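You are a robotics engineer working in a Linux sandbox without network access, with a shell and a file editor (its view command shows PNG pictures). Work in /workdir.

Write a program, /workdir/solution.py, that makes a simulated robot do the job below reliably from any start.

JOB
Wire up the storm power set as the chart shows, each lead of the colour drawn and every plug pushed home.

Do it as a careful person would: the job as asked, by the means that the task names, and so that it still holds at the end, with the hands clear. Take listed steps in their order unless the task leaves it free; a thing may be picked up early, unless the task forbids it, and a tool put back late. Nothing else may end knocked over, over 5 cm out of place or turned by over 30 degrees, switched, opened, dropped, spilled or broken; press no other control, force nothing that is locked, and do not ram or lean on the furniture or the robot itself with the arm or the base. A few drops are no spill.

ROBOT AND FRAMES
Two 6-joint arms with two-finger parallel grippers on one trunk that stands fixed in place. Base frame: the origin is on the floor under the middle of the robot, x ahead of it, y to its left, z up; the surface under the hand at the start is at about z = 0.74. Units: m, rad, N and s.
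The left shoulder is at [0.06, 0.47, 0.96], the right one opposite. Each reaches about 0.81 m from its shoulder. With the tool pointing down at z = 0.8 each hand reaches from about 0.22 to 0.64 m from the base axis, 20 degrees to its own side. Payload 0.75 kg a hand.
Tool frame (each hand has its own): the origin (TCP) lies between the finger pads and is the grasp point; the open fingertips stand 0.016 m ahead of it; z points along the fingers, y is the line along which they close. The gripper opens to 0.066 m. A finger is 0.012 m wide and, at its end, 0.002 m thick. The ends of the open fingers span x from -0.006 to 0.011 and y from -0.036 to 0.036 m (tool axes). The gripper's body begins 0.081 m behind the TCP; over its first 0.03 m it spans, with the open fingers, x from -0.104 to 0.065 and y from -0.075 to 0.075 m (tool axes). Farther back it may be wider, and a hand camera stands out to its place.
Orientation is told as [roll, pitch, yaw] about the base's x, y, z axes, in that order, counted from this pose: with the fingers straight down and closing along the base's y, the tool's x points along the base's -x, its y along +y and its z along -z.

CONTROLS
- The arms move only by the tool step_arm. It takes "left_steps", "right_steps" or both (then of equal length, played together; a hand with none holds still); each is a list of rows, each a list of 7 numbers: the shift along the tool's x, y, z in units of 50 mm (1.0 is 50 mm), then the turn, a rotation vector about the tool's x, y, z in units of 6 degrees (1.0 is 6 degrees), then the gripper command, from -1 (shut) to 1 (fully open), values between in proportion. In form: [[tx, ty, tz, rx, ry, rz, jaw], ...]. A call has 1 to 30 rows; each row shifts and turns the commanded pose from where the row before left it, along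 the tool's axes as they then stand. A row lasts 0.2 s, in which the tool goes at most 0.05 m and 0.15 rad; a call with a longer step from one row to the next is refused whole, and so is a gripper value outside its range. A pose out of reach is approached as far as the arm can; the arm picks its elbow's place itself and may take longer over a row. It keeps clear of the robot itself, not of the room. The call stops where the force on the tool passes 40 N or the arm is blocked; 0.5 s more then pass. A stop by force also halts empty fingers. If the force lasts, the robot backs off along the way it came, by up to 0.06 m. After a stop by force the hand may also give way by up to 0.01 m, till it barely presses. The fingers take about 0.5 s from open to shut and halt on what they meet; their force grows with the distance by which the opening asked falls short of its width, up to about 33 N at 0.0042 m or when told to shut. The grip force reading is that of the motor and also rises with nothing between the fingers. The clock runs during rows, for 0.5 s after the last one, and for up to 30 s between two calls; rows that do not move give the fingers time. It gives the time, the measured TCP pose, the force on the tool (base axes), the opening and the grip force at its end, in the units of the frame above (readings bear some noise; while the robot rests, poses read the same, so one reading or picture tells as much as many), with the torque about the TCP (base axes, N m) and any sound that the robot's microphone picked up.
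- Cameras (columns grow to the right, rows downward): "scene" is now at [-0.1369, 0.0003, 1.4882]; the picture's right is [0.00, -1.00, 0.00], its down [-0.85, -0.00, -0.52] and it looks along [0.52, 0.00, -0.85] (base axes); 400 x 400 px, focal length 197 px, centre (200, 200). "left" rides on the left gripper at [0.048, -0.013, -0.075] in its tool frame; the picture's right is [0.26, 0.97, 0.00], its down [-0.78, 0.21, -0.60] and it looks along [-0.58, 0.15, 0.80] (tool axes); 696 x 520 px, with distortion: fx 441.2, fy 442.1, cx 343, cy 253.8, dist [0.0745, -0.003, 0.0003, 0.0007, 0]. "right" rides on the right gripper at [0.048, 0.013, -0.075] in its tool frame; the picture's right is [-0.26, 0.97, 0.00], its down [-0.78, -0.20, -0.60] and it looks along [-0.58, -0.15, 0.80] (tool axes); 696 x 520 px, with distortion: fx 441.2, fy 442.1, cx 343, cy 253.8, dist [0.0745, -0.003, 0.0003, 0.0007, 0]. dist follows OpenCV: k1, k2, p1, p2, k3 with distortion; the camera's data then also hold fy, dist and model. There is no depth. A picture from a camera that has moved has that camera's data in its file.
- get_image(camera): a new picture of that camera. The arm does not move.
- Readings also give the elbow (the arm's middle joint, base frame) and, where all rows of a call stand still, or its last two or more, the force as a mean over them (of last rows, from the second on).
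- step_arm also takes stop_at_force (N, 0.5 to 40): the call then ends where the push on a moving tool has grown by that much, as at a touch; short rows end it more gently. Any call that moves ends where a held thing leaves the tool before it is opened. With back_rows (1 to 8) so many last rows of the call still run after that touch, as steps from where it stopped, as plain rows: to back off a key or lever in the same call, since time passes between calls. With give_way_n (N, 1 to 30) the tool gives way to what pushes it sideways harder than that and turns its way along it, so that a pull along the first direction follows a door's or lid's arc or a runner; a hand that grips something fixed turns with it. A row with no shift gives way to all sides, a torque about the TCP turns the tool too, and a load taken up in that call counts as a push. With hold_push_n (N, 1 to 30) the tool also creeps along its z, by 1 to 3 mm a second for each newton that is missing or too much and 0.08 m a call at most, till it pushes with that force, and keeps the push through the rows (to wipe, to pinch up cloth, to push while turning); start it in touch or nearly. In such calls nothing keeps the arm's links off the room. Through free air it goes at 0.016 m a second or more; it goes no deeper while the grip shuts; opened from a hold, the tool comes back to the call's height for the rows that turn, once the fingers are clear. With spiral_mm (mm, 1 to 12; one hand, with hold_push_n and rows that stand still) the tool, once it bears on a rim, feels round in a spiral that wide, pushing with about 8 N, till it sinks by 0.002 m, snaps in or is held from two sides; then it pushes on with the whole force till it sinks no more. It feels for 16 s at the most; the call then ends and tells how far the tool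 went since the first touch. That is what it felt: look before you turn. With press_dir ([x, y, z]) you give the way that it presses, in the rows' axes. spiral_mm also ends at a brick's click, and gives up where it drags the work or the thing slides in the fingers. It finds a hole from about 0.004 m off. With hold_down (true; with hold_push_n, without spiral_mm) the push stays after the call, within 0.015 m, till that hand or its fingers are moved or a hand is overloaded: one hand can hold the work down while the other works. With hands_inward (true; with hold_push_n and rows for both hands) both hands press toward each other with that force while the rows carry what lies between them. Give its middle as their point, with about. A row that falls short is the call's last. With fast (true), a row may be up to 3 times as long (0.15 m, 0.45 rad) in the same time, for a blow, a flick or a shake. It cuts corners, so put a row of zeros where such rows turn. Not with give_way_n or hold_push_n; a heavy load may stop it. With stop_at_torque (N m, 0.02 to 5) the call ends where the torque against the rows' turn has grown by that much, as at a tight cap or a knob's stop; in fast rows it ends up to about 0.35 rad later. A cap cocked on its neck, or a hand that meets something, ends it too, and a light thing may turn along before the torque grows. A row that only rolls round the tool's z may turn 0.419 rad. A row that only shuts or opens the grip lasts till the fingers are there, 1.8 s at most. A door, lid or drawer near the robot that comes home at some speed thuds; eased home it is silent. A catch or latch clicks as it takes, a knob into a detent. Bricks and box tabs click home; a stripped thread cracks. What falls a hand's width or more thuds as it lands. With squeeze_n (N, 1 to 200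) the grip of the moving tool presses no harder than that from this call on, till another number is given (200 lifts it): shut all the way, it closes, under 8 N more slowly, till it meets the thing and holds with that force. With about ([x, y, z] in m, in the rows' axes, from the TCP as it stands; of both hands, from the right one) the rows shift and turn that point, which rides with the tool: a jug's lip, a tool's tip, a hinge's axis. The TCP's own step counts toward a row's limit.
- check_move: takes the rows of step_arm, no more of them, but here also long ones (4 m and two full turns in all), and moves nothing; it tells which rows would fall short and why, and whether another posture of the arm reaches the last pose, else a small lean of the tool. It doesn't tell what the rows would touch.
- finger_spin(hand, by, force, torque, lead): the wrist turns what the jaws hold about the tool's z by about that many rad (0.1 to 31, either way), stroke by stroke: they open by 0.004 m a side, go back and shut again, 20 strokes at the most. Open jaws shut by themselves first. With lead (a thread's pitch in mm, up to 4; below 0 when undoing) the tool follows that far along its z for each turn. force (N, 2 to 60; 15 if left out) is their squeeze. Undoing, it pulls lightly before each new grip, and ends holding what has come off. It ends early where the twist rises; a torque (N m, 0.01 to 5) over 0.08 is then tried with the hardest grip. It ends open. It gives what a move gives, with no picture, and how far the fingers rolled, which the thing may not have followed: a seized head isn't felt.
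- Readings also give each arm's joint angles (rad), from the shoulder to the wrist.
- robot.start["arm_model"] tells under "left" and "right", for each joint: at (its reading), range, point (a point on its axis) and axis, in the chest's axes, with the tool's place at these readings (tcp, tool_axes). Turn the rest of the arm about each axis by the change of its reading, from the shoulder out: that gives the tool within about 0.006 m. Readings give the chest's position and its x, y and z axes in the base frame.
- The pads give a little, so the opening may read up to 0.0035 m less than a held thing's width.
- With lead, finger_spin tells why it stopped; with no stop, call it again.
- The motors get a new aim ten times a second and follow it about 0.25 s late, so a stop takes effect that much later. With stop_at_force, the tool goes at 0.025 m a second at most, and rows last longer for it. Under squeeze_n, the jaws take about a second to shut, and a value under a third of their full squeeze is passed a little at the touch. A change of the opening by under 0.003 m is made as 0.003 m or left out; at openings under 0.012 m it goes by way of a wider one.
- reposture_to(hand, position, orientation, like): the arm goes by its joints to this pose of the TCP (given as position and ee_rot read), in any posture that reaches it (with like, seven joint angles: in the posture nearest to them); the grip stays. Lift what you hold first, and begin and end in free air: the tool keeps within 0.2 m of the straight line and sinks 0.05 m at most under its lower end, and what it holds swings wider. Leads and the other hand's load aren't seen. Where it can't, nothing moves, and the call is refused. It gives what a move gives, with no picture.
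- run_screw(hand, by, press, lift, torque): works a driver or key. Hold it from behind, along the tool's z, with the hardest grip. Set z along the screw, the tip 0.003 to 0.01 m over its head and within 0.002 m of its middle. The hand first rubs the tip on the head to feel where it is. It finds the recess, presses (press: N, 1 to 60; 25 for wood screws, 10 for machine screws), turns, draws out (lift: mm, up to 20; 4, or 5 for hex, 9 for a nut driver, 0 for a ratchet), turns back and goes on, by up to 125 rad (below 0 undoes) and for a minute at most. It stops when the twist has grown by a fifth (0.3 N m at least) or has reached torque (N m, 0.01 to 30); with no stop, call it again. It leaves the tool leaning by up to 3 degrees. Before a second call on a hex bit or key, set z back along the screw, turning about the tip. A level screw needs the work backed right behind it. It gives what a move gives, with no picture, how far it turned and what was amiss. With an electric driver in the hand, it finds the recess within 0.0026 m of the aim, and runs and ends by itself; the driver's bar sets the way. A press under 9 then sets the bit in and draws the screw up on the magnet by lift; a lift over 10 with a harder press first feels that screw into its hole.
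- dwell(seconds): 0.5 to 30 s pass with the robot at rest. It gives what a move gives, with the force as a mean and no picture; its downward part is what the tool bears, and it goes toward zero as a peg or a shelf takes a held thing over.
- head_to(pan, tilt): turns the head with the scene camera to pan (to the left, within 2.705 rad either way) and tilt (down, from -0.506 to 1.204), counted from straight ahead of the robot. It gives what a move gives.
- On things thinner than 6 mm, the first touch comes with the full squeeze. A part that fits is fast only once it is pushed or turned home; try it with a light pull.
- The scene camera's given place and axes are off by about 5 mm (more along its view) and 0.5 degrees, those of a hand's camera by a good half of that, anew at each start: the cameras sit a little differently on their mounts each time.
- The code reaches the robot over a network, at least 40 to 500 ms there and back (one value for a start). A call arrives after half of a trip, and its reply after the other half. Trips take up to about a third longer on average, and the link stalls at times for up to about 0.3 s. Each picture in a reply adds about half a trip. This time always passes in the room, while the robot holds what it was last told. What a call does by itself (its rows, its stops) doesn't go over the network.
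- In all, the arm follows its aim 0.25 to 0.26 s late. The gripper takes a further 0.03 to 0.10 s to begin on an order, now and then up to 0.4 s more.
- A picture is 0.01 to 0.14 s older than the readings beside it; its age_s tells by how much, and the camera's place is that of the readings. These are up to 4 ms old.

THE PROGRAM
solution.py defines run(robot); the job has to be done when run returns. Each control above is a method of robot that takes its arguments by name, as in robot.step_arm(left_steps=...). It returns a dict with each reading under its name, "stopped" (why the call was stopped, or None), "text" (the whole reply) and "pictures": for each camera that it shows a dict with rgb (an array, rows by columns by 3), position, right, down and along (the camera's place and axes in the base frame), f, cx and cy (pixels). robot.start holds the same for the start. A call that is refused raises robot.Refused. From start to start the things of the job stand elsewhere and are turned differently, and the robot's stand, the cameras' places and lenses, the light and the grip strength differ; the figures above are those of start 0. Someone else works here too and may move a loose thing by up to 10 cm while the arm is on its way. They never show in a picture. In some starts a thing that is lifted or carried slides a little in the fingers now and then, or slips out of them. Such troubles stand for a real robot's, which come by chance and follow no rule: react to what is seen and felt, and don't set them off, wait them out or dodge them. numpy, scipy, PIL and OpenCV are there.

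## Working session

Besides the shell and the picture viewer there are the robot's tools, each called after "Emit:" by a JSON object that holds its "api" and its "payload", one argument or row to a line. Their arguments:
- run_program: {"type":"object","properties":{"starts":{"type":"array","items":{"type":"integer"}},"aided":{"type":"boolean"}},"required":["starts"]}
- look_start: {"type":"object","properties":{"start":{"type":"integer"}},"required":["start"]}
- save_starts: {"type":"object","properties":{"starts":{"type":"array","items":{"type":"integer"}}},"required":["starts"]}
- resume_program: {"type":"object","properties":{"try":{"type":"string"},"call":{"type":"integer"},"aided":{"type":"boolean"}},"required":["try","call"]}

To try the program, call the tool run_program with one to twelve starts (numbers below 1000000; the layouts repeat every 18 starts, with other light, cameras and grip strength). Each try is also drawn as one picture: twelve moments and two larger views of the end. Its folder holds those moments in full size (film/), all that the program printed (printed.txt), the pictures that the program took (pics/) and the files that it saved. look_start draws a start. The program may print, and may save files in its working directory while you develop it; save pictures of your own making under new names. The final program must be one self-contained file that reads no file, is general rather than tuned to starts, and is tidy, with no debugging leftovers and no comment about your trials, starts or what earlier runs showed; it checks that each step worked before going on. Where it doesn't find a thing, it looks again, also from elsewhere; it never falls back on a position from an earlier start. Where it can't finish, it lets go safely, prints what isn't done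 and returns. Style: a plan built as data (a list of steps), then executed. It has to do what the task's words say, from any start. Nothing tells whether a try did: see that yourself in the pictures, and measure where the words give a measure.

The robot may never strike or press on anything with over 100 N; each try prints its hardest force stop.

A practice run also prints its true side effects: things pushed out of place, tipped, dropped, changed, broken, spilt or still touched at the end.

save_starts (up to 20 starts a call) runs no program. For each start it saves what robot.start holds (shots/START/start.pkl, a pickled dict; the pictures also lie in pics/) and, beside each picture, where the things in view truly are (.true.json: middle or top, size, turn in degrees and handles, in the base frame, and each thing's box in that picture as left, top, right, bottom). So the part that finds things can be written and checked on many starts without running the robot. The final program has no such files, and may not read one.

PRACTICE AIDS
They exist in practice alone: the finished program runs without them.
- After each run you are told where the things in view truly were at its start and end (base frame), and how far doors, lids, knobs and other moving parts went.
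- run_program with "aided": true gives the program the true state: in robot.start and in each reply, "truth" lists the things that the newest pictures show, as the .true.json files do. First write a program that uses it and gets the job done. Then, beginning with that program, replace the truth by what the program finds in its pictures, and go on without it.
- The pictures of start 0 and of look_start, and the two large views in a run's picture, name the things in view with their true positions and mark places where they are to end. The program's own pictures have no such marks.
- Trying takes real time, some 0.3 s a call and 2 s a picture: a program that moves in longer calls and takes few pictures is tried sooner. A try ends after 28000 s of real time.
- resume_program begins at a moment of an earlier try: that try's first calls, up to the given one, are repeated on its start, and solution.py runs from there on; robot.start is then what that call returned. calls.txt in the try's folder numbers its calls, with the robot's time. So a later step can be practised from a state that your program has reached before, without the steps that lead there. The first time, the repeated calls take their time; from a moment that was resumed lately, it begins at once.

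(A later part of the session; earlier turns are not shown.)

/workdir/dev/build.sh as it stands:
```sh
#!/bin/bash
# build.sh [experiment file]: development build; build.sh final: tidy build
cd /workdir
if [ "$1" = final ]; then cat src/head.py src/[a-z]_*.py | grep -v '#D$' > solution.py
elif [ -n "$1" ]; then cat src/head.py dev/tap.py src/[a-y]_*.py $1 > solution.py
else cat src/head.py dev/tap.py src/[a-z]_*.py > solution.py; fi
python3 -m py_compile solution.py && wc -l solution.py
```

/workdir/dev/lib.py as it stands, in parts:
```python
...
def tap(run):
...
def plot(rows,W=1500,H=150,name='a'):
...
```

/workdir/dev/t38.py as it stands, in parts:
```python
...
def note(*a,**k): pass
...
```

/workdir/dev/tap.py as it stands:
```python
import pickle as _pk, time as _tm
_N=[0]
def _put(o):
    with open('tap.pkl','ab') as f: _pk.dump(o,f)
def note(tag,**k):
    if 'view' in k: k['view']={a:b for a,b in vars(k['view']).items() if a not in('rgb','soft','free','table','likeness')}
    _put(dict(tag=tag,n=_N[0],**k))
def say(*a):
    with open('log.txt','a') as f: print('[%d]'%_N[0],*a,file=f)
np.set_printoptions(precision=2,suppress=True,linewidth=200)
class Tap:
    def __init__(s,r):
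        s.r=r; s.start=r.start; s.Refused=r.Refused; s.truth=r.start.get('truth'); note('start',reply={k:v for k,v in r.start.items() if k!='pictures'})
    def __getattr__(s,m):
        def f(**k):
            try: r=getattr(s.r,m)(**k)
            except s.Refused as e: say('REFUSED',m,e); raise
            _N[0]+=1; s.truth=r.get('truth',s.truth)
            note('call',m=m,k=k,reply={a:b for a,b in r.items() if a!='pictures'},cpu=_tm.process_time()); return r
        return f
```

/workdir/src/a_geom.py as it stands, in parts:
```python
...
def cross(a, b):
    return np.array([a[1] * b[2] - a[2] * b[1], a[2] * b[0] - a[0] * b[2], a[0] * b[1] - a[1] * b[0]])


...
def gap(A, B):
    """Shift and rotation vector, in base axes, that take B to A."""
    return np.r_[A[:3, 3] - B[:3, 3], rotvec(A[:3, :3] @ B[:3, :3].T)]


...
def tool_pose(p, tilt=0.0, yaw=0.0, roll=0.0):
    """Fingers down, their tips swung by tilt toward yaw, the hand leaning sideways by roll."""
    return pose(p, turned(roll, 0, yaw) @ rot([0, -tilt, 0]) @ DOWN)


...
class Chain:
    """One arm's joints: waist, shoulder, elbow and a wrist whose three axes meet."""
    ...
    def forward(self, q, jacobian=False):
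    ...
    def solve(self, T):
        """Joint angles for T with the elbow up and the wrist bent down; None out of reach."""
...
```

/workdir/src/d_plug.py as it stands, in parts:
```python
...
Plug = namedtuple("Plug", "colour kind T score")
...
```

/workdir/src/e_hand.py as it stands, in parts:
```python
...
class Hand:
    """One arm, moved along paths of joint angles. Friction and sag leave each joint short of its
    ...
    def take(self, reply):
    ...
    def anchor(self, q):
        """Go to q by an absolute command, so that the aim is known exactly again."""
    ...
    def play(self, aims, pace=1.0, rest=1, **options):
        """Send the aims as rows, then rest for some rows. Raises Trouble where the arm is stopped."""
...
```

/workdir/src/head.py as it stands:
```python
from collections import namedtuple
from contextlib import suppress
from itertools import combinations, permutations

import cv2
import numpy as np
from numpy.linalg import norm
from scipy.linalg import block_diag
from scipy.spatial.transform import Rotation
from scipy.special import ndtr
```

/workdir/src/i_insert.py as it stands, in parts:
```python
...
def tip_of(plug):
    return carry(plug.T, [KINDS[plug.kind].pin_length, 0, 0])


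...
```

View /workdir/v/a.png

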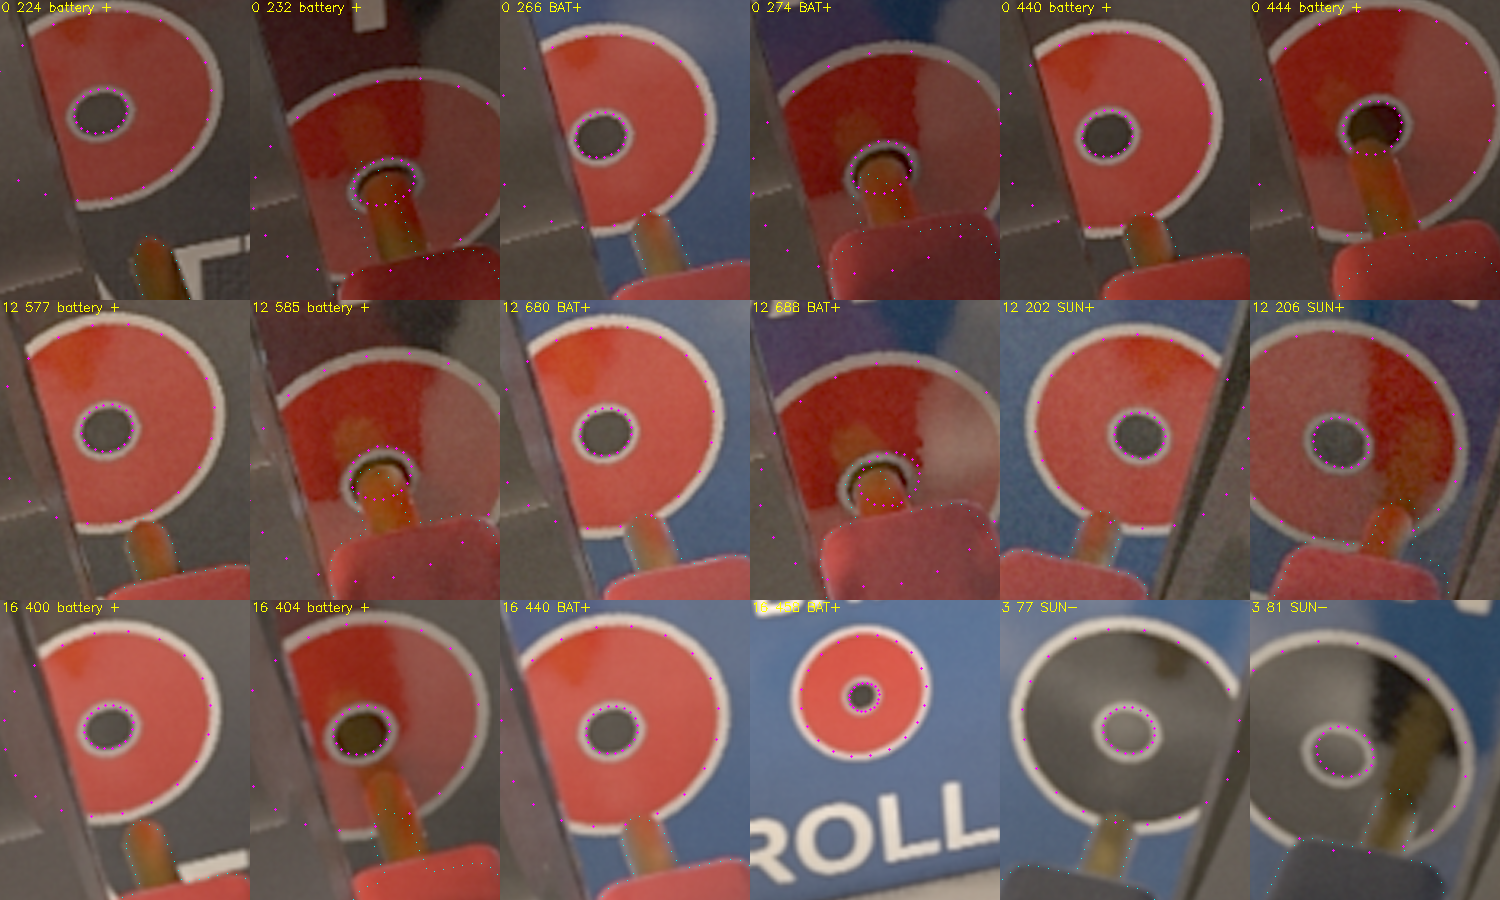

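```bash
cd /workdir/dev; python3 t39.py 024 all | grep " ok$" | cut -c1-150; awk -F'[][]' '($2>=224 && $2<=232)||($2>=266 && $2<=274)' ../runs/024_start0/log.txt | cut -c1-140
```

```text
0 101 SUN- l 0.35 0.00 1 0.73 0.94 [-0.7 -2.2] [-5.4 -0.7  0.3] [ 4.7 -0.1  0.7] 8:10 15:12 21:15 ok
0 191 LAMP l 0.5 0.00 1 0.76 0.98 [ 0.5 -0.9] [-7.8 -0.3  0.7] [ 2.3 -0.5 -1. ] 8:5 15:7 21:10 ok
0 584 fan r 0.64 0.00 1 0.68 0.99 [ 1.1 -0.4] [-6.4  0.6 -0.6] [ 3.7 -0.5 -1. ] 8:7 15:8 21:8 26:9 31:11 ok
0 681 solar + l 0.27 0.00 1 0.69 0.96 [-0.8 -1.9] [-6.   0.7  0.1] [ 8.1 -0.  -0.7] 8:11 15:12 21:16 ok
0 890 battery - r 0.35 0.00 1 0.67 0.98 [ 0.  -1.5] [-5.6 -0.2  0.2] [ 5.7 -0.3 -0.1] 8:12 15:12 21:16 ok
0 917 BAT- r 0.35 0.00 1 0.60 0.98 [1.4 0.2] [-4.9  0.8  0.6] [ 7.  -0.6 -0.5] 8:11 15:15 ok
10 56 solar - l 0.35 0.00 1 0.79 0.95 [0.7 0.1] [-6.7  0.8 -1.8] [ 6.  -0.1 -0.5] 8:12 15:12 21:13 26:14 31:18 ok
10 81 SUN- l 0.35 -0.15 1 0.74 0.91 [ 1.6 -0.3] [-5.  -0.2 -0.5] [ 5.2 -0.8 -0.7] 8:11 15:13 21:17 ok
10 243 battery + r 0.2 0.00 1 0.77 0.92 [-0.4 -0.4] [-5.8  0.5  0.8] [ 6.2  0.2 -0.1] 8:12 15:15 ok
10 327 fan r 0.64 0.00 1 0.74 0.98 [ 0.  -1.6] [-6.   1.4 -2.1] [ 2.9  0.1 -0.8] 8:6 15:9 21:9 26:11 ok
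10 357 FAN r 0.35 0.00 1 0.80 0.90 [-0.2 -1.1] [-6.8 -0.1  0.9] [ 1.  -0.1  0.5] 8:5 15:6 21:10 ok
10 384 lamp l 0.64 0.00 1 0.78 0.98 [-0.8 -0.8] [-6.4  3.3 -0.2] [ 3.2  0.7 -0.5] 8:6 15:8 21:11 ok
10 556 solar + l 0.35 0.00 1 0.67 0.94 [-0.6 -0.8] [-5.7  0.6  0.7] [ 5.1 -0.2  0.1] 8:12 15:13 21:14 26:17 ok
10 687 battery - r 0.2 0.00 1 0.69 0.90 [-0.1  0.6] [-5.3  0.5  0.4] [ 6.3 -0.  -0.4] 8:12 15:13 21:16 ok
10 712 BAT- r 0.35 0.00 1 0.76 0.91 [-0.  -0.2] [-5.2 -2.3  0.1] [ 5.5  0.1 -0.7] 8:12 15:13 21:13 26:16 31:18 ok
12 56 solar - l 0.35 0.00 1 0.76 0.96 [-0.4 -0.2] [-6.   0.3 -1.2] [ 6.2 -0.  -0.7] 8:12 15:13 21:13 26:17 ok
12 509 LAMP r 0.35 0.00 1 0.86 0.97 [ 0.6 -0.3] [-7.1 -0.6  0.5] [ 2.3  0.  -0.9] 8:5 15:7 21:7 26:8 31:12 ok
12 556 lamp l 0.57 0.00 1 0.73 0.98 [0.9 0.1] [-6.1  0.1  0.5] [ 2.6 -0.5 -1.1] 8:6 15:10 ok
12 1252 FAN r 0.35 0.00 1 0.83 0.92 [-0.2 -1.1] [-7.7 -0.3  0.4] [ 2.5 -0.2  0.8] 8:6 15:7 21:11 ok
16 70 SUN- l 0.43 -0.30 1 0.76 0.94 [-1.1 -0.9] [-4.1  0.5  1. ] [ 4.4 -0.1  0.1] 8:12 15:16 ok
16 96 solar - l 0.43 0.00 1 0.70 0.98 [-0.4 -0.2] [-5.6  0.3  0.1] [ 6.9  0.7 -1.1] 8:13 15:13 21:16 26:18 ok
16 149 solar + l 0.35 0.00 1 0.75 0.96 [-0.8 -0.1] [-6.5 -0.6 -0.6] [ 5.3 -0.4 -0.2] 8:11 15:12 21:16 ok
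16 363 LAMP r 0.35 0.00 1 0.87 0.96 [-0.7 -0.4] [-5.3 -0.1 -0.4] [ 3.5 -0.6 -1.9] 8:6 15:7 21:9 26:13 ok
16 571 FAN r 0.35 0.00 1 0.83 0.94 [0.  0.3] [-6.6 -0.2 -0.3] [1.9 0.6 0.5] 8:6 15:6 21:10 ok
16 691 BAT- r 0.35 0.00 1 0.76 0.96 [ 0.3 -0.8] [-6.2  0.1 -1. ] [ 6.1  0.4 -1.2] 8:11 15:13 21:13 26:17 ok
3 56 solar - l 0.35 0.00 1 0.74 0.97 [-0.6  0.1] [-5.8  0.1  0.1] [ 5.2  0.3 -0.2] 8:12 15:12 21:15 ok
3 133 SUN- l 0.35 0.00 1 0.73 0.92 [ 0.1 -0.4] [-8.5  0.8 -1.4] [ 2.3 -0.7 -0.4] 8:11 15:12 21:13 26:17 ok
3 158 LAMP r 0.35 0.00 1 0.83 0.98 [-0.8 -0.1] [-6.5 -1.3 -1.6] [ 3.7 -0.7 -1.1] 8:6 15:7 21:9 26:10 31:13 ok
3 200 lamp l 0.57 0.00 1 0.77 0.99 [ 1.8 -0.6] [-6.1 -0.8 -0.3] [ 2.9  0.6 -0.8] 8:6 15:7 21:7 26:11 ok
3 241 battery + r 0.27 0.00 1 0.71 0.97 [ 0.6 -1.4] [-6.9  0.1 -1.3] [ 1.7  0.5 -3.7] 8:10 15:11 21:16 26:17 ok
3 267 BAT+ r 0.35 0.00 1 0.78 0.93 [-0.6 -1. ] [-6.2 -0.5 -0.4] [ 4.3 -0.   0.2] 8:11 15:13 21:17 ok
3 290 fan r 0.64 0.00 1 0.68 0.99 [ 0.5 -0.1] [-6.3 -0.4 -0.5] [ 4.5 -0.6 -0.1] 8:8 15:9 21:9 26:12 31:13 ok
3 321 FAN r 0.35 0.00 1 0.80 0.95 [-0.8 -1.1] [-6.  -0.4 -0.3] [2.3 0.1 0.1] 8:5 15:7 21:11 ok
3 386 SUN+ l 0.2 0.00 1 0.76 0.91 [-0. -1.] [-6.6 -0.1 -0.7] [ 5.1 -0.1  0.1] 8:11 15:12 21:16 ok
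3 477 BAT- r 0.35 0.00 1 0.69 0.91 [-0.1 -1.9] [-7.4 -1.5 -1. ] [ 5.1 -0.  -0.6] 8:12 15:13 21:14 26:17 ok
8 58 solar - l 0.35 0.00 1 0.74 0.98 [-1.5  2.4] [-4.5 -1.1  0.8] [ 2.6 -1.2 -4. ] 8:9 15:12 21:12 26:16 31:20 ok
8 117 LAMP r 0.35 0.00 1 0.88 0.97 [ 0.6 -0.4] [-6.3  0.2 -0.8] [1.5 0.9 0.5] 8:4 15:6 21:10 ok
8 238 lamp l 0.57 0.00 1 0.75 0.99 [1.4 0.4] [-5.8  0.1  0.1] [ 4.4  0.4 -0.9] 8:7 15:8 21:9 26:12 ok
8 571 BAT+ r 0.2 0.00 1 0.78 0.95 [-2.3  0.5] [-6.2 -0.6  0.4] [ 5.3  0.6 -0.1] 8:11 15:15 ok
8 665 battery + r 0.27 0.00 1 0.77 0.95 [-0.6 -1.2] [-4.1 -0.   1.1] [ 5.2 -0.4  0.2] 8:11 15:15 ok
8 687 fan r 0.64 0.00 1 0.72 0.99 [ 2.  -0.1] [-5.7 -0.7  0.7] [3.6 0.2 0.2] 8:7 15:8 21:11 ok
8 716 FAN r 0.35 0.00 1 0.74 0.86 [ 0.9 -1. ] [-5.8 -0.6  0.9] [1.7 0.2 0.5] 8:6 15:7 21:11 ok
8 861 SUN+ l 0.35 0.00 1 0.68 0.79 [1.3 0.4] [-5.8 -0.3 -0.5] [ 3.3 -0.2  0.2] 8:11 15:12 21:16 ok
[224]   held 0.79 [-0.19 -0.19  0.32] [ 0.27 -0.    0.49] w 11.9
[224]   socket 0.97 [ 0.1  -0.3   0.09] [0.34 0.08 0.25]
[224]   at -16.0 [-17.05  -0.43  -1.24] [-6.  -1.6  1. ]
[225]   at -6.0 [-7.23  0.15 -1.01] [-6.1 -1.8  0.8]
[226]   enter [ 0.05  0.51 -3.63] [-20.4  -3.4   6.3] False
[227]   push 8 [ 5.31  0.68 -4.77] [-0.1   1.65  0.11] [-22.5   -1.74   2.54] False
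[228]   push 15 [ 6.16  0.61 -4.64] [-0.21  1.76 -0.  ] [-29.72  -1.99   2.68] False
[229]   push 21 [ 6.38  0.59 -4.63] [-0.1   1.76 -0.11] [-31.05  -1.38   1.79] False
[230]   push 26 [ 6.96  0.4  -4.8 ] [-0.09  1.54 -0.01] [-32.5   -0.89   2.63] False
[231]   push 31 [ 7.16  0.4  -4.8 ] [-0.08  1.54 -0.  ] [-37.81  -0.28   1.1 ] False
[232]   MISSED battery +
[266]   held 0.77 [ 0.16 -0.59 -0.24] [-0.88  0.11 -0.02] w 11.9
[266]   socket 0.95 [ 0.83 -0.55 -0.53] [0.78 0.17 0.44]
[266]   at -16.0 [-16.9   -1.09   0.82] [-7.5 -7.4  0.9]
[267]   at -6.0 [-6.17 -0.66 -0.8 ] [-7.2 -8.3  0.9]
[268]   enter [-0.11  1.25 -1.06] [-19.7 -17.2   7. ] False
[269]   push 8 [ 5.9   0.83 -5.39] [-0.59  1.48 -0.18] [-22.05 -11.2    3.49] False
[270]   push 15 [ 6.62  0.32 -5.05] [-0.42  1.44 -0.42] [-22.36  -4.98   4.43] False
[271]   push 21 [ 6.74  0.07 -5.14] [-0.53  1.38 -0.45] [-32.81  -9.92   3.47] False
[272]   push 26 [ 7.05 -0.04 -5.51] [-0.42  1.33 -0.65] [-26.44   0.64   3.58] False
[273]   push 31 [ 7.61  0.14 -6.08] [-0.4   1.1  -0.44] [-28.03   0.6    4.06] False
[274]   MISSED BAT+
```

```bash
cd /workdir/dev; cat > t40.py <<'E'
from lib import *
D=[]
for run in sorted(glob.glob('/workdir/runs/024_start*')):
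    run=run.split('/')[-1]; T=tap(run); ch={h:Chain(T[0]['reply'],h) for h in('left','right')}
    F=[]
    for i,e in enumerate(T):
        if e['tag']=='follow': F.append(e)
        if e['tag']=='lined':
            nxt=[f for f in T[i:i+6] if f['tag']=='follow']
            D.append(dict(run=run,name=e['name'],n=e['n'],hand=F[-1]['hand'],F=[{k:f[k] for k in('path','q','aim','before','lag','n')} for f in F[-5:]+nxt[:1]],held=e['held'],socket=e['socket'],chain=ch[F[-1]['hand']]))
for d in D: d['chain']=vars(d['chain'])
pickle.dump(D,open('lineups.pkl','wb')); print(len(D))
E
python3 t40.py; cat > t41.py <<'E'
from lib import *
D=pickle.load(open('lineups.pkl','rb'))
for d in D: c=Chain.__new__(Chain); c.__dict__.update(d['chain']); d['chain']=c
def J(d,q):
    T,J=d['chain'].forward(q,True); lev=T[:3,:3]@tip_of(Plug(*d['held'])); return J[:3]+np.cross(J[3:].T,lev).T
for name in ['battery +','BAT+','SUN+','solar +','lamp','LAMP']:
    S=[d for d in D if d['name']==name and len(d['F'])==6]; print('##',name,len(S),'q',np.mean([d['F'][4]['q'] for d in S],0)); Jm=np.mean([J(d,d['F'][4]['q']) for d in S],0); print(' Jy',Jm[1],'Jz',Jm[2])
    for k in (2,3,4):
        dq=np.array([d['F'][k]['path'][-1]-d['F'][k-1]['q'] for d in S])*1e3; er=np.array([d['F'][k]['q']-d['F'][k]['path'][-1] for d in S])*1e3; lag=np.array([d['F'][k]['aim']-d['F'][k]['q'] for d in S])*1e3
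        print(' ',k,'dq',np.median(dq,0).round(0),'err',np.median(er,0).round(1),'sd',er.std(0).round(1),'lag',np.median(lag,0).round(1))
E
python3 t41.py
```

```text
210
## battery + 65 q [ 0.11  0.47  1.9  -0.08  0.63  0.12]
 Jy [ 0.45 -0.02 -0.04  0.1  -0.04 -0.03] Jz [ 0.   -0.46 -0.27 -0.01 -0.06  0.  ]
  2 dq [ -3.  29. -53.   2.  25.  -9.] err [ 0.3  0.2  0.1  1.7  1.3 -0.5] sd [ 3.7  2.5  4.3  9.6  8.  10.5] lag [ -1.5  -3.1 -12.1   1.    2.5  -1.3]
  3 dq [ -7.  41. -94.   7.  74. -16.] err [ 0.5 -0.2  0.6  3.3  0.5 -1.1] sd [3.2 3.3 4.4 8.7 7.  9.9] lag [ -1.7  -2.3 -12.7  -0.4   3.2   1.3]
  4 dq [ -2.  24. -45.   1.  22.  -5.] err [ 0.1  0.1  1.   0.9 -1.5  0.6] sd [2.6 2.5 3.8 7.4 5.4 8.7] lag [ -1.3  -3.1 -14.2   0.8   2.9   0.9]
## BAT+ 22 q [ 0.74  0.81  1.25 -0.25  0.93  0.84]
 Jy [ 0.47 -0.12 -0.23  0.09 -0.17 -0.03] Jz [ 0.   -0.58 -0.32 -0.05 -0.05  0.  ]
  2 dq [-19.  27. -53.   8.  21. -30.] err [ 0.4 -0.1  1.3 -1.5 -1.3  1.4] sd [1.8 2.2 3.2 5.6 4.9 6.9] lag [ -2.8  -5.1 -17.7   1.    5.9  -1.8]
  3 dq [-24.  32. -68.  35.  35. -53.] err [ 0.8 -0.5  1.9 -2.9 -0.6  3. ] sd [1.8 2.8 5.8 5.9 5.9 6.2] lag [ -3.4  -4.5 -19.9   3.9   7.1  -6.2]
  4 dq [-13.  25. -53.   6.  24. -20.] err [-0.4  0.7 -0.8  1.3  0.   0.3] sd [1.8 3.  5.7 3.2 5.  4.5] lag [ -2.6  -6.4 -16.5   0.7   4.4  -2.9]
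## SUN+ 28 q [ 0.86  0.97  0.96 -0.23  0.97  1.02]
 Jy [-0.46  0.14  0.23 -0.09  0.18  0.03] Jz [ 0.   -0.63 -0.35 -0.06 -0.06 -0.  ]
  2 dq [-18.  27. -53.  12.  19. -33.] err [-0.1 -0.5  2.3 -0.1 -1.1  1.4] sd [1.3 3.  7.4 4.5 4.9 5.6] lag [-1.3 -9.3 -8.5 -1.9 -2.4 -0.1]
  3 dq [-21.  35. -80.  29.  42. -50.] err [ 0.1 -0.7  3.2 -2.8 -2.5 -1. ] sd [1.7 4.1 7.4 4.1 7.1 5.6] lag [ -2.   -9.7 -10.7  -2.7   1.   -0.4]
  4 dq [-12.  28. -57.   5.  24. -15.] err [-0.2  1.7  0.2  0.1  0.3 -1.4] sd [2.5 3.9 7.2 5.6 5.3 5.1] lag [ -2.  -10.3 -10.7  -5.2   1.2   0.2]
## solar + 10 q [ 0.33  0.42  2.01 -0.29  0.38  0.62]
 Jy [-0.45  0.06  0.14 -0.04  0.12  0.03] Jz [ 0.   -0.47 -0.29 -0.02 -0.09 -0.  ]
  2 dq [-12.  27. -48.  21.  20. -35.] err [-0.5 -0.2 -1.1  3.   1.5 -1.6] sd [ 1.9  2.1  2.4 10.1  5.1 12.5] lag [ -3.1  -4.2 -12.1  -1.9   1.1  -1. ]
  3 dq [-12.  27. -36. -11.  -9.   1.] err [ 0.5  0.3  0.8  2.2  1.5 -3.3] sd [2.5 2.  3.2 6.7 5.9 8.4] lag [ -2.3  -3.4 -14.2 -10.3  -2.3   8.2]
  4 dq [-10.  20. -41.  18.  14. -29.] err [ 1.3 -0.   0.8  0.1 -0.5  2.4] sd [1.8 2.  2.4 7.4 3.5 5.8] lag [ -4.   -3.9 -14.2  -2.6   1.9   4.2]
## lamp 14 q [ 0.8   0.61  1.74 -0.85  0.56  1.54]
 Jy [-0.45  0.13  0.28  0.01  0.22  0.03] Jz [ 0.   -0.53 -0.31 -0.07 -0.01 -0.  ]
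  2 dq [-21.  22. -35.  18.  -1. -41.] err [ 0.9 -1.2  4.9 -3.2 -0.8  7.5] sd [1.6 3.5 6.1 6.8 4.7 6. ] lag [ -3.9  -3.1 -12.7   1.   -0.6  -3.9]
  3 dq [-23.  20. -40.  28.   1. -54.] err [-0.4  1.7 -1.   2.5 -0.2  1.6] sd [2.2 2.8 2.7 8.  4.2 7.7] lag [ -2.8  -3.8 -11.8  -3.1   1.1  -1.9]
  4 dq [-14.  16. -27.  -8.   2. -14.] err [ 1.2 -0.1 -0.2 -0.5  1.   1.4] sd [2.1 2.7 4.1 7.3 4.1 7.3] lag [ -4.4  -4.2 -11.8  -6.7  -0.6   0.3]
## LAMP 13 q [ 0.89  0.84  1.26 -0.46  0.84  1.17]
 Jy [ 0.37 -0.12 -0.22  0.04 -0.16 -0.02] Jz [ 0.   -0.59 -0.33 -0.07 -0.04  0.  ]
  2 dq [-21.  24. -41.  14.  10. -36.] err [-0.1 -0.6 -1.5  0.4  3.  -0.2] sd [1.8 2.2 5.2 3.9 5.3 4.5] lag [ -2.5  -5.5 -16.4   0.8   3.5  -1.2]
  3 dq [-22.  23. -44.  17.  15. -35.] err [-0.7  0.6 -0.5  1.7  1.1 -1.4] sd [1.8 3.1 6.3 4.8 5.9 4.4] lag [ -2.4  -6.1 -16.9  -0.5   2.3  -2.1]
  4 dq [-13.  21. -43.  10.  11. -27.] err [ 0.4  0.7  1.6  0.3 -0.5  0.2] sd [1.7 3.7 6.4 4.3 5.3 5.8] lag [ -2.7  -6.5 -18.1  -1.2   3.7  -2.7]
```

```bash
cd /workdir/dev; cat > t42.py <<'E'
from lib import *
D=pickle.load(open('lineups.pkl','rb'))
S=[d for d in D if d['name']=='battery +' and d['run']=='024_start12' and len(d['F'])==6]
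np.set_printoptions(precision=0,suppress=True,linewidth=200)
for d in S[:12]:
    for k in (2,3,4):
        f=d['F'][k]; print(f['n'],'dq',(f['q']-d['F'][k-1]['q'])*1e3,'lag',(f['aim']-f['q'])*1e3,'q',f['q'][:3]*1e3, len(f['path']))
E
python3 t42.py; ls; grep -l "rest" e[0-9]*.py
```

```text
574 dq [  0.  29. -51.  -2.  26.   8.] lag [ -2.  -2. -12.  -9.   5.   7.] q [  30.  410. 2036.] 1
576 dq [ -1.  37. -69.  -2.  39.  -8.] lag [-3. -7. -9. -4.  4.  6.] q [  29.  448. 1967.] 1
578 dq [ -1.  20. -42.   2.  21.  -2.] lag [ -2.  -5. -13.  -0.   9.   5.] q [  28.  468. 1925.] 1
588 dq [ -8.  28. -45.  22.  10. -22.] lag [  0.  -2. -12.  -8.   6.  13.] q [  28.  414. 2029.] 1
590 dq [  -3.   99. -220.   -3.  277.   -7.] lag [ 1. -5. -6.  1. -1.  8.] q [  25.  514. 1809.] 2
592 dq [ -0.  25. -46.   1.  21.  -2.] lag [  0.  -3. -11.   1.   5.   8.] q [  25.  538. 1763.] 1
598 dq [  1.  22. -49.  -0.  22.   1.] lag [ 3. -7. -9.  1.  4.  4.] q [  29.  483. 1874.] 1
600 dq [  -3.  180. -346.    8.  428.  -10.] lag [-2. -8. -6. -0.  2.  5.] q [  26.  663. 1529.] 3
602 dq [ -0.  27. -55.  -0.  54.  -3.] lag [ -1.  -3. -15.   0.  -4.   9.] q [  25.  690. 1474.] 1
625 dq [  1.  40. -47.   7.  10. -16.] lag [ -5.  -1. -11.  12.  -2. -10.] q [  33.  403. 2057.] 1
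627 dq [ -4.  32. -65.  21.  37. -15.] lag [-2. -3. -9. -3. -5.  5.] q [  29.  436. 1992.] 1
629 dq [ -1.  17. -37.   3.  20.  -4.] lag [ -2.   0. -15. -10.   3.  10.] q [  28.  452. 1955.] 1
639 dq [  1.  25. -54.   0.  31.  -2.] lag [  0.  -1. -16.  -6.   8.  10.] q [  30.  403. 2051.] 1
641 dq [  -2.   68. -150.    2.  181.   -4.] lag [ -2.  -1. -18.   4.   6.  -2.] q [  28.  471. 1901.] 1
643 dq [  1.  25. -44.  -3.  20.   5.] lag [ -4.  -2. -20.   7.  10.  -8.] q [  29.  495. 1857.] 1
649 dq [  0.  30. -52.   0.  16.  -2.] lag [ -3.  -7.  -7.   5.  -3. -12.] q [  32.  447. 1955.] 1
651 dq [  -7.  121. -254.   13.  332.  -28.] lag [ -2.  -4. -10.  -3.  -0.   4.] q [  25.  569. 1701.] 3
653 dq [ -1.  28. -54.   0.  40.   0.] lag [ -1.  -6. -12.  -1.   0.  -1.] q [  24.  597. 1647.] 1
747 dq [ -1.  35. -66.   0.  35.   5.] lag [ -5.  -2. -18.  15.   9. -16.] q [  29.  420. 2016.] 1
749 dq [ -1.  30. -62.   5.  31.  -6.] lag [ -6.  -5.  -9.  13.  -3. -15.] q [  28.  450. 1954.] 1
751 dq [ -5.  21. -36.  16.   9. -21.] lag [ -1.  -4. -12.   3.   0.  -3.] q [  23.  471. 1918.] 1
761 dq [  1.  30. -52.   1.  23.  -1.] lag [ -2.  -3. -10.   7.  -1. -11.] q [  29.  418. 2022.] 1
763 dq [  -3.   76. -172.   15.  213.  -22.] lag [ -3.  -0. -16.   3.   3.  -2.] q [  26.  494. 1850.] 2
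765 dq [ -1.  29. -49.   1.  22.  -0.] lag [ -1.  -4. -13.   2.  -0.   1.] q [  25.  523. 1801.] 1
775 dq [  1.  30. -55.  -2.  24.   2.] lag [ -2.  -1. -16.   8.   4. -10.] q [  30.  469. 1910.] 1
777 dq [  -5.  105. -213.    9.  256.  -16.] lag [ -3.  -3. -12.   3.  -3.  -3.] q [  26.  573. 1697.] 2
779 dq [ -1.  20. -39.   1.  16.  -2.] lag [ -2.  -4. -11.   4.  -5.  -3.] q [  25.  593. 1658.] 1
801 dq [  7.  29. -59.  -3.  50.   3.] lag [ -0.  -4. -12.  12.   1. -17.] q [  35.  424. 2003.] 1
803 dq [ -8.  25. -49.   7.  17. -15.] lag [ -5.  -2. -18.  -1.   7.  -8.] q [  28.  450. 1955.] 1
805 dq [ -1.  25. -46.   1.  22.  -3.] lag [ -5.  -3. -14.  -2.   4.  -5.] q [  27.  474. 1908.] 1
815 dq [  1.  24. -57.  -1.  33.   1.] lag [  0.  -7. -11.   9.   1.  -7.] q [  30.  424. 2005.] 1
817 dq [  -8.   74. -174.   10.  216.  -13.] lag [ -1.  -2. -13.  -2.   1.   5.] q [  22.  499. 1831.] 2
819 dq [  3.  34. -52.   3.  22.  -7.] lag [  2.  -3. -15.   3.   5.   3.] q [  25.  532. 1780.] 1
829 dq [  1.  27. -47.  -1.  14.  -1.] lag [ 3. -5. -7. -1. -4.  3.] q [  29.  479. 1889.] 1
831 dq [  -5.   96. -189.    6.  217.   -7.] lag [  0.  -4. -13.  -2.   5.   2.] q [  24.  574. 1700.] 2
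833 dq [  5.  29. -60.  -5.  44.   5.] lag [  1.  -6. -12.   3.   4.  -2.] q [  29.  604. 1640.] 1
build.sh
disc.py
discs.pkl
e1.py
e2.py
e3.py
e4.py
e5.py
e6.py
e7.py
geo.py
hdr.py
kin.py
layouts.pkl
lib.py
lineups.pkl
mont.py
sub.py
t1.py
t10.py
t11.py
t12.py
t13.py
t14.py
t15.py
t16.py
t17.py
t18.py
t19.py
t2.py
t20.py
t21.py
t22.py
t23.py
t24.py
t25.py
t26.py
t27.py
t28.py
t29.py
t3.py
t30.py
t31.py
t32.py
t33.py
t34.py
t35.py
t36.py
t37.py
t38.py
t39.py
t4.py
t40.py
t41.py
t42.py
t5.py
t6.py
t7.py
t8.py
t9.py
tap.py
v1.py
v2.py
e2.py
e3.py
```

```bash
cd /workdir/dev; head -50 e2.py | cut -c1-220; cat > t43.py <<'E'
from lib import *
D=pickle.load(open('lineups.pkl','rb'))
for d in D: c=Chain.__new__(Chain); c.__dict__.update(d['chain']); d['chain']=c
import collections
G=collections.defaultdict(list)
for d in D:
    if len(d['F'])==6:
        G[d['run'],d['name'],d['hand']].append([gap(d['chain'].forward(d['F'][k]['q']),d['chain'].forward(d['F'][k]['aim']))*1e3 for k in (2,3,4)])
for k,v in G.items():
    v=np.array(v)
    if len(v)>6:
        r=v-v.mean((0,1)); print(k,len(v),'mean',v.mean((0,1)).round(1),'sd',r.reshape(-1,6).std(0),'ac',np.mean(r[:,1:]*r[:,:-1],(0,1))/r.reshape(-1,6).var(0))
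E
python3 t43.py
```

```text
HELD=[0.003,0.002,0.003,0.08,0.15,0.06]
def pick(c,g,plug):
    hand=c.use(g.hand.name); hand.opening=hand.FULL
    G=grip_pose(*g[1:])
    c.travel(hand,lying_flat(plug.T)@G@HOVER); v=c.look(hand)
    F=find_plugs(v,plug.colour,c.table_grid(middle(plug),0.07))
    p=min(F,key=lambda p:norm(middle(p)-middle(plug))); note('near',plug=tuple(p))
    say('near',p.kind,'%.2f'%p.score,(middle(p)-middle(plug))*1e3,np.degrees(rotvec(p.T[:3,:3]@plug.T[:3,:3].T)))
    p=p._replace(kind=plug.kind)
    goal=lying_flat(p.T)@G; goal[2,3]+=c.cal.table()+HALF_HEIGHT-middle(p)[2]-0.003
    hand.opening=opening_for(p.kind); hand.play([],rest=1)
    hand.follow(c.line(hand,goal),pace=0.6,free=False); say('down',gap(c.tool(hand),goal)*1e3,hand.force)
    hand.grip(0); say('width',hand.width*1e3)
    held=p._replace(T=inverse(grip_pose(g.tilt,0,g.turn)))
    say('guess',gap(inverse(c.tool(hand))@p.T,held.T)*1e3)
    hand.follow(c.line(hand,shifted(c.tool(hand),[0,0,0.04])),pace=0.6)
    v=c.look(hand); return see(v,held,'lift')
def see(v,held,tag):
    f=fit_plug(v,held._replace(T=v.tool@held.T),HELD); f=f._replace(T=inverse(v.tool)@f.T)
    d=inverse(held.T)@f.T; say(tag,'held %.2f'%f.score,d[:3,3]*1e3,np.degrees(rotvec(d[:3,:3])))
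    note('held',held=tuple(f),guess=tuple(held),what=tag); return f if f.score>0.4 else held
def measure(c,hand,held,name,S,tag):
    v=c.look(hand); held=see(v,held,tag)
    for part in PARTS[held.kind]: v.hide(carry(v.tool@held.T,part),3)
    fit=fit_socket(v,SOCKETS[name],S,[0.003]*3+[0.01]*2)
    if fit: say('  socket %.2f'%fit[2],gap(fit[0],S)[:3]*1e3,np.sqrt(np.diag(fit[1])[:3])*1e3)
    if fit and fit[2]>0.8: S=pose(fit[0][:3,3],S[:3,:3])
    E=inverse(S)@v.tool@held.T; tip=carry(E,[KINDS[held.kind].pin_length,0,0])
    say('  tip',tip*1e3,np.degrees(rotvec(E[:3,:3]))); note('measure',name=name,S=S,tip=tip,what=tag)
    return held,S,tip
def insert(c,hand,held,name):
    L=KINDS[held.kind].pin_length; S=c.cal.socket(name); roll=c.best_roll(hand,held.T,name)[1]
    def goal(depth): return S@pose([depth-L,0,0],turned(roll))@inverse(held.T)
    c.travel(hand,goal(-0.05)); hand.follow(c.line(hand,goal(-0.03)),pace=0.6)
    held,S,tip=measure(c,hand,held,name,S,'s30')
    hand.follow(c.line(hand,goal(-0.015)),pace=0.6); held,S,tip=measure(c,hand,held,name,S,'s15')
    for k in range(3):
        hand.follow(c.line(hand,goal(-0.004)),pace=0.6); held,S,tip=measure(c,hand,held,name,S,'s4')
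        if norm(tip[1:])<0.0008: break
    def tipnow(): return carry(inverse(S)@c.tool(hand)@held.T,[L,0,0])
    for d in [0.002,0.006]+list(np.arange(0.01,0.06,0.004)):
        hand.follow([c.cal.joints(hand.name,goal(d))],pace=0.6,rest=2,free=False); f=hand.force@S[:3,:3]
        note('push',hand=hand.name,q=hand.q,aim=hand.aim,force=hand.force,torque=hand.reply[hand.name+'_wrist_torque'],depth=d,tip=tipnow())
        say('  push %.0f'%(d*1e3),tipnow()*1e3,f,[ (k,x) for k,x in hand.reply.items() if 'sound' in k])
        if d==0.006: measure(c,hand,held,name,S,'d6')
        if -f[0]>26 or norm(f)>30: break
    measure(c,hand,held,name,S,'end')
    hand.follow([hand.q.copy()],rest=2,free=False); say('  relaxed',tipnow()*1e3,hand.force)
    hand.grip(2*KINDS[held.kind].half_width+0.01)
    hand.follow(c.line(hand,c.tool(hand)@pose([0,0,-0.03])),pace=0.6); hand.opening=hand.FULL; hand.play([],rest=2); c.look(hand); note('after',name=name); c.plugged.add(name)
('024_start0', 'battery +', 'right') 9 mean [-5.8 -0.3 -5.6 -3.4 14.2  2.9] sd [0.65 0.56 0.8  2.79 2.15 1.98] ac [ 0.47  0.55  0.42 -0.    0.24  0.07]
('024_start0', 'battery -', 'right') 7 mean [-6.1  0.  -5.1 -2.2 14.6  2.2] sd [1.17 1.29 0.99 1.95 3.16 2.75] ac [0.18 0.86 0.27 0.32 0.64 0.65]
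('024_start10', 'battery +', 'right') 8 mean [-6.2 -0.  -4.2 -0.4 14.4 -0.1] sd [0.91 0.88 0.66 2.6  3.19 2.64] ac [ 0.36  0.83  0.27  0.65 -0.1   0.29]
('024_start10', 'LAMP', 'right') 8 mean [ -5.1  -4.1  -8.5 -14.9  13.7   0.9] sd [0.75 0.87 0.71 3.06 2.14 1.78] ac [0.28 0.33 0.42 0.17 0.02 0.24]
('024_start12', 'SUN+', 'left') 14 mean [ -4.3   2.6 -10.5  14.6  14.6  -0.3] sd [1.01 0.75 0.91 2.4  3.31 2.67] ac [0.38 0.64 0.25 0.09 0.15 0.1 ]
('024_start12', 'battery +', 'right') 24 mean [-6.3  0.1 -5.1 -1.3 17.7  2.6] sd [ 4.93  1.17  3.    2.77 18.75  5.13] ac [0.98 0.5  0.97 0.48 0.98 0.62]
('024_start8', 'lamp', 'left') 7 mean [-4.1  2.  -5.3  7.6 12.2 -0.4] sd [2.22 1.93 4.58 8.98 6.8  3.12] ac [-0.24 -0.32 -0.37 -0.2  -0.55  0.36]
('024_start8', 'battery +', 'right') 21 mean [-5.  -0.2 -3.4 -1.9 10.9  0.9] sd [0.9  0.97 0.79 2.18 2.95 2.56] ac [ 0.59  0.63  0.32  0.    0.17 -0.  ]
('024_start8', 'SUN+', 'left') 7 mean [-2.9 -0.  -6.1  5.  18.5  0.5] sd [0.96 1.04 1.09 2.99 2.79 2.79] ac [0.57 0.51 0.61 0.14 0.08 0.16]
```

```bash
cd /workdir/dev; cat > e8.py <<'E'
def run(robot):
    robot=Tap(robot); hand=Hand(robot,'right'); ch=hand.chain
    P=lambda x: tool_pose([0.36+x,-0.3,0.92],0.35)
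    hand.anchor(ch.solve(P(0)))
    for tag,step,rows,rest,opt in (('A',3,1,0,{}),('B',3,1,1,{}),('C',3,3,1,{}),('D',1,1,0,{}),('E',0,1,0,{}),('F',3,1,0,dict(stop_at_force=30)),('G',3,1,5,{}),('H',0.3,1,0,{})):
        hand.play([ch.solve(P(-0.02))]); hand.play([ch.solve(P(0.02))]); x=0.02
        for k in range(14):
            d=P(0)[0,:3]*step*1e-3/rows/0.05; x+=step*1e-3
            hand.take(robot.step_arm(right_steps=[[*d.tolist(),0,0,0,1]]*rows+[[0,0,0,0,0,0,1]]*rest,**opt)); hand.aim=ch.solve(P(x))
            say(tag,gap(ch.forward(hand.q),P(x))*1e3,(hand.aim-hand.q)*1e3); note('x',t=tag,g=gap(ch.forward(hand.q),P(x))*1e3,l=(hand.aim-hand.q)*1e3)
E
cd ..; dev/build.sh dev/e8.py
```

```text
1558 solution.py
```

Emit:
{"api": "run_program", "payload": {
  "starts": [12],
  "aided": true
}}

```text
start 12: the program ran to its end; ended at 161 s after 129 calls; force stops 0; side effects: none; picture: runs/025_start12/film.png
truly, at the start (base frame, m): red lead middle [0.288, 0.216, 0.742]; red plug middle [0.343, 0.087, 0.746], turned -167.0 degrees; green lead middle [0.365, -0.155, 0.742]; green plug middle [0.358, -0.038, 0.746], turned 15.0 degrees; black lead middle [0.367, 0.248, 0.742]; black plug middle [0.461, 0.144, 0.746], turned -147.0 degrees; black plug middle [0.421, 0.118, 0.746], turned -148.0 degrees; red lead middle [0.435, -0.474, 0.742]; red plug middle [0.409, -0.336, 0.746], turned 1.0 degrees; red plug middle [0.457, -0.335, 0.746], turned 1.0 degrees; white lead middle [0.436, -0.106, 0.742]; white plug middle [0.482, -0.214, 0.746], turned -169.0 degrees; white plug middle [0.435, -0.223, 0.746], turned -169.0 degrees; black lead middle [0.306, -0.394, 0.742]; black plug middle [0.291, -0.255, 0.746], turned -4.0 degrees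; black plug middle [0.339, -0.258, 0.746], turned -4.0 degrees
truly, at the end (base frame, m): red lead middle [0.288, 0.216, 0.742]; red plug middle [0.343, 0.087, 0.746], turned -167.0 degrees; green lead middle [0.365, -0.155, 0.742]; green plug middle [0.358, -0.038, 0.746], turned 15.0 degrees; black lead middle [0.367, 0.248, 0.742]; black plug middle [0.461, 0.144, 0.746], turned -147.0 degrees; black plug middle [0.421, 0.118, 0.746], turned -148.0 degrees; red lead middle [0.435, -0.474, 0.742]; red plug middle [0.409, -0.336, 0.746], turned 1.0 degrees; red plug middle [0.457, -0.335, 0.746], turned 1.0 degrees; white lead middle [0.436, -0.106, 0.742]; white plug middle [0.482, -0.214, 0.746], turned -169.0 degrees; white plug middle [0.435, -0.223, 0.746], turned -169.0 degrees; black lead middle [0.306, -0.394, 0.742]
```

```bash
cd /workdir/dev; python3 - <<'E'
from lib import *
T=[e for e in tap('025_start12') if e['tag']=='x']
g=np.array([e['g'] for e in T]); l=np.array([e['l'] for e in T])
for t in 'ABCDEFGH':
    m=np.array([e['t']==t for e in T]); x=g[m][2:]; print(t,'mean',x.mean(0).round(1),'sd',np.diff(x,axis=0).std(0)/1.41,'joint sd',np.diff(l[m][2:],axis=0).std(0)/1.41)
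plot([[g[:,0]],[g[:,1]],[g[:,2]],[l[:,1]],[l[:,2]],[l[:,4]]],H=140)
E
```

```text
A mean [-4.7 -1.5 -4.4 -6.9 11.2  0.8] sd [0.35 0.22 0.32 0.54 0.88 0.73] joint sd [0.72 1.15 1.01 0.52 0.81 1.29]
B mean [-5.3 -1.3 -4.  -8.3 13.   0. ] sd [0.3  0.33 0.38 0.85 0.63 0.28] joint sd [1.03 0.81 1.3  1.17 0.81 1.72]
C mean [-6.7 -1.6 -3.4 -7.2 11.4  0.7] sd [0.28 0.39 0.44 0.66 0.86 0.68] joint sd [1.27 1.1  1.01 0.51 0.91 1.5 ]
D mean [-8.1 -1.9 -2.5 -7.4 12.1  0.5] sd [0.27 0.33 0.41 1.08 0.65 0.36] joint sd [0.75 1.4  1.26 1.3  0.44 1.62]
E mean [-7.3 -0.8 -2.7 -7.3 10.2 -0.3] sd [0.05 0.05 0.05 0.35 0.19 0.42] joint sd [0.17 0.21 0.3  0.48 0.42 0.69]
F mean [-8.5 -2.3 -2.  -8.7 12.8  0.8] sd [0.35 0.44 0.52 1.05 1.02 0.62] joint sd [1.02 0.98 1.69 0.96 1.21 1.61]
G mean [-8.9 -1.7 -1.6 -7.8 11.6 -0. ] sd [0.2  0.37 0.4  0.84 0.79 0.46] joint sd [0.97 1.07 1.01 1.12 0.62 1.43]
H mean [-8.1 -2.9 -1.  -7.7 11.7 -0.8] sd [0.1  0.03 0.28 0.44 0.7  0.14] joint sd [0.29 0.75 0.44 0.66 0.47 0.8 ]
```

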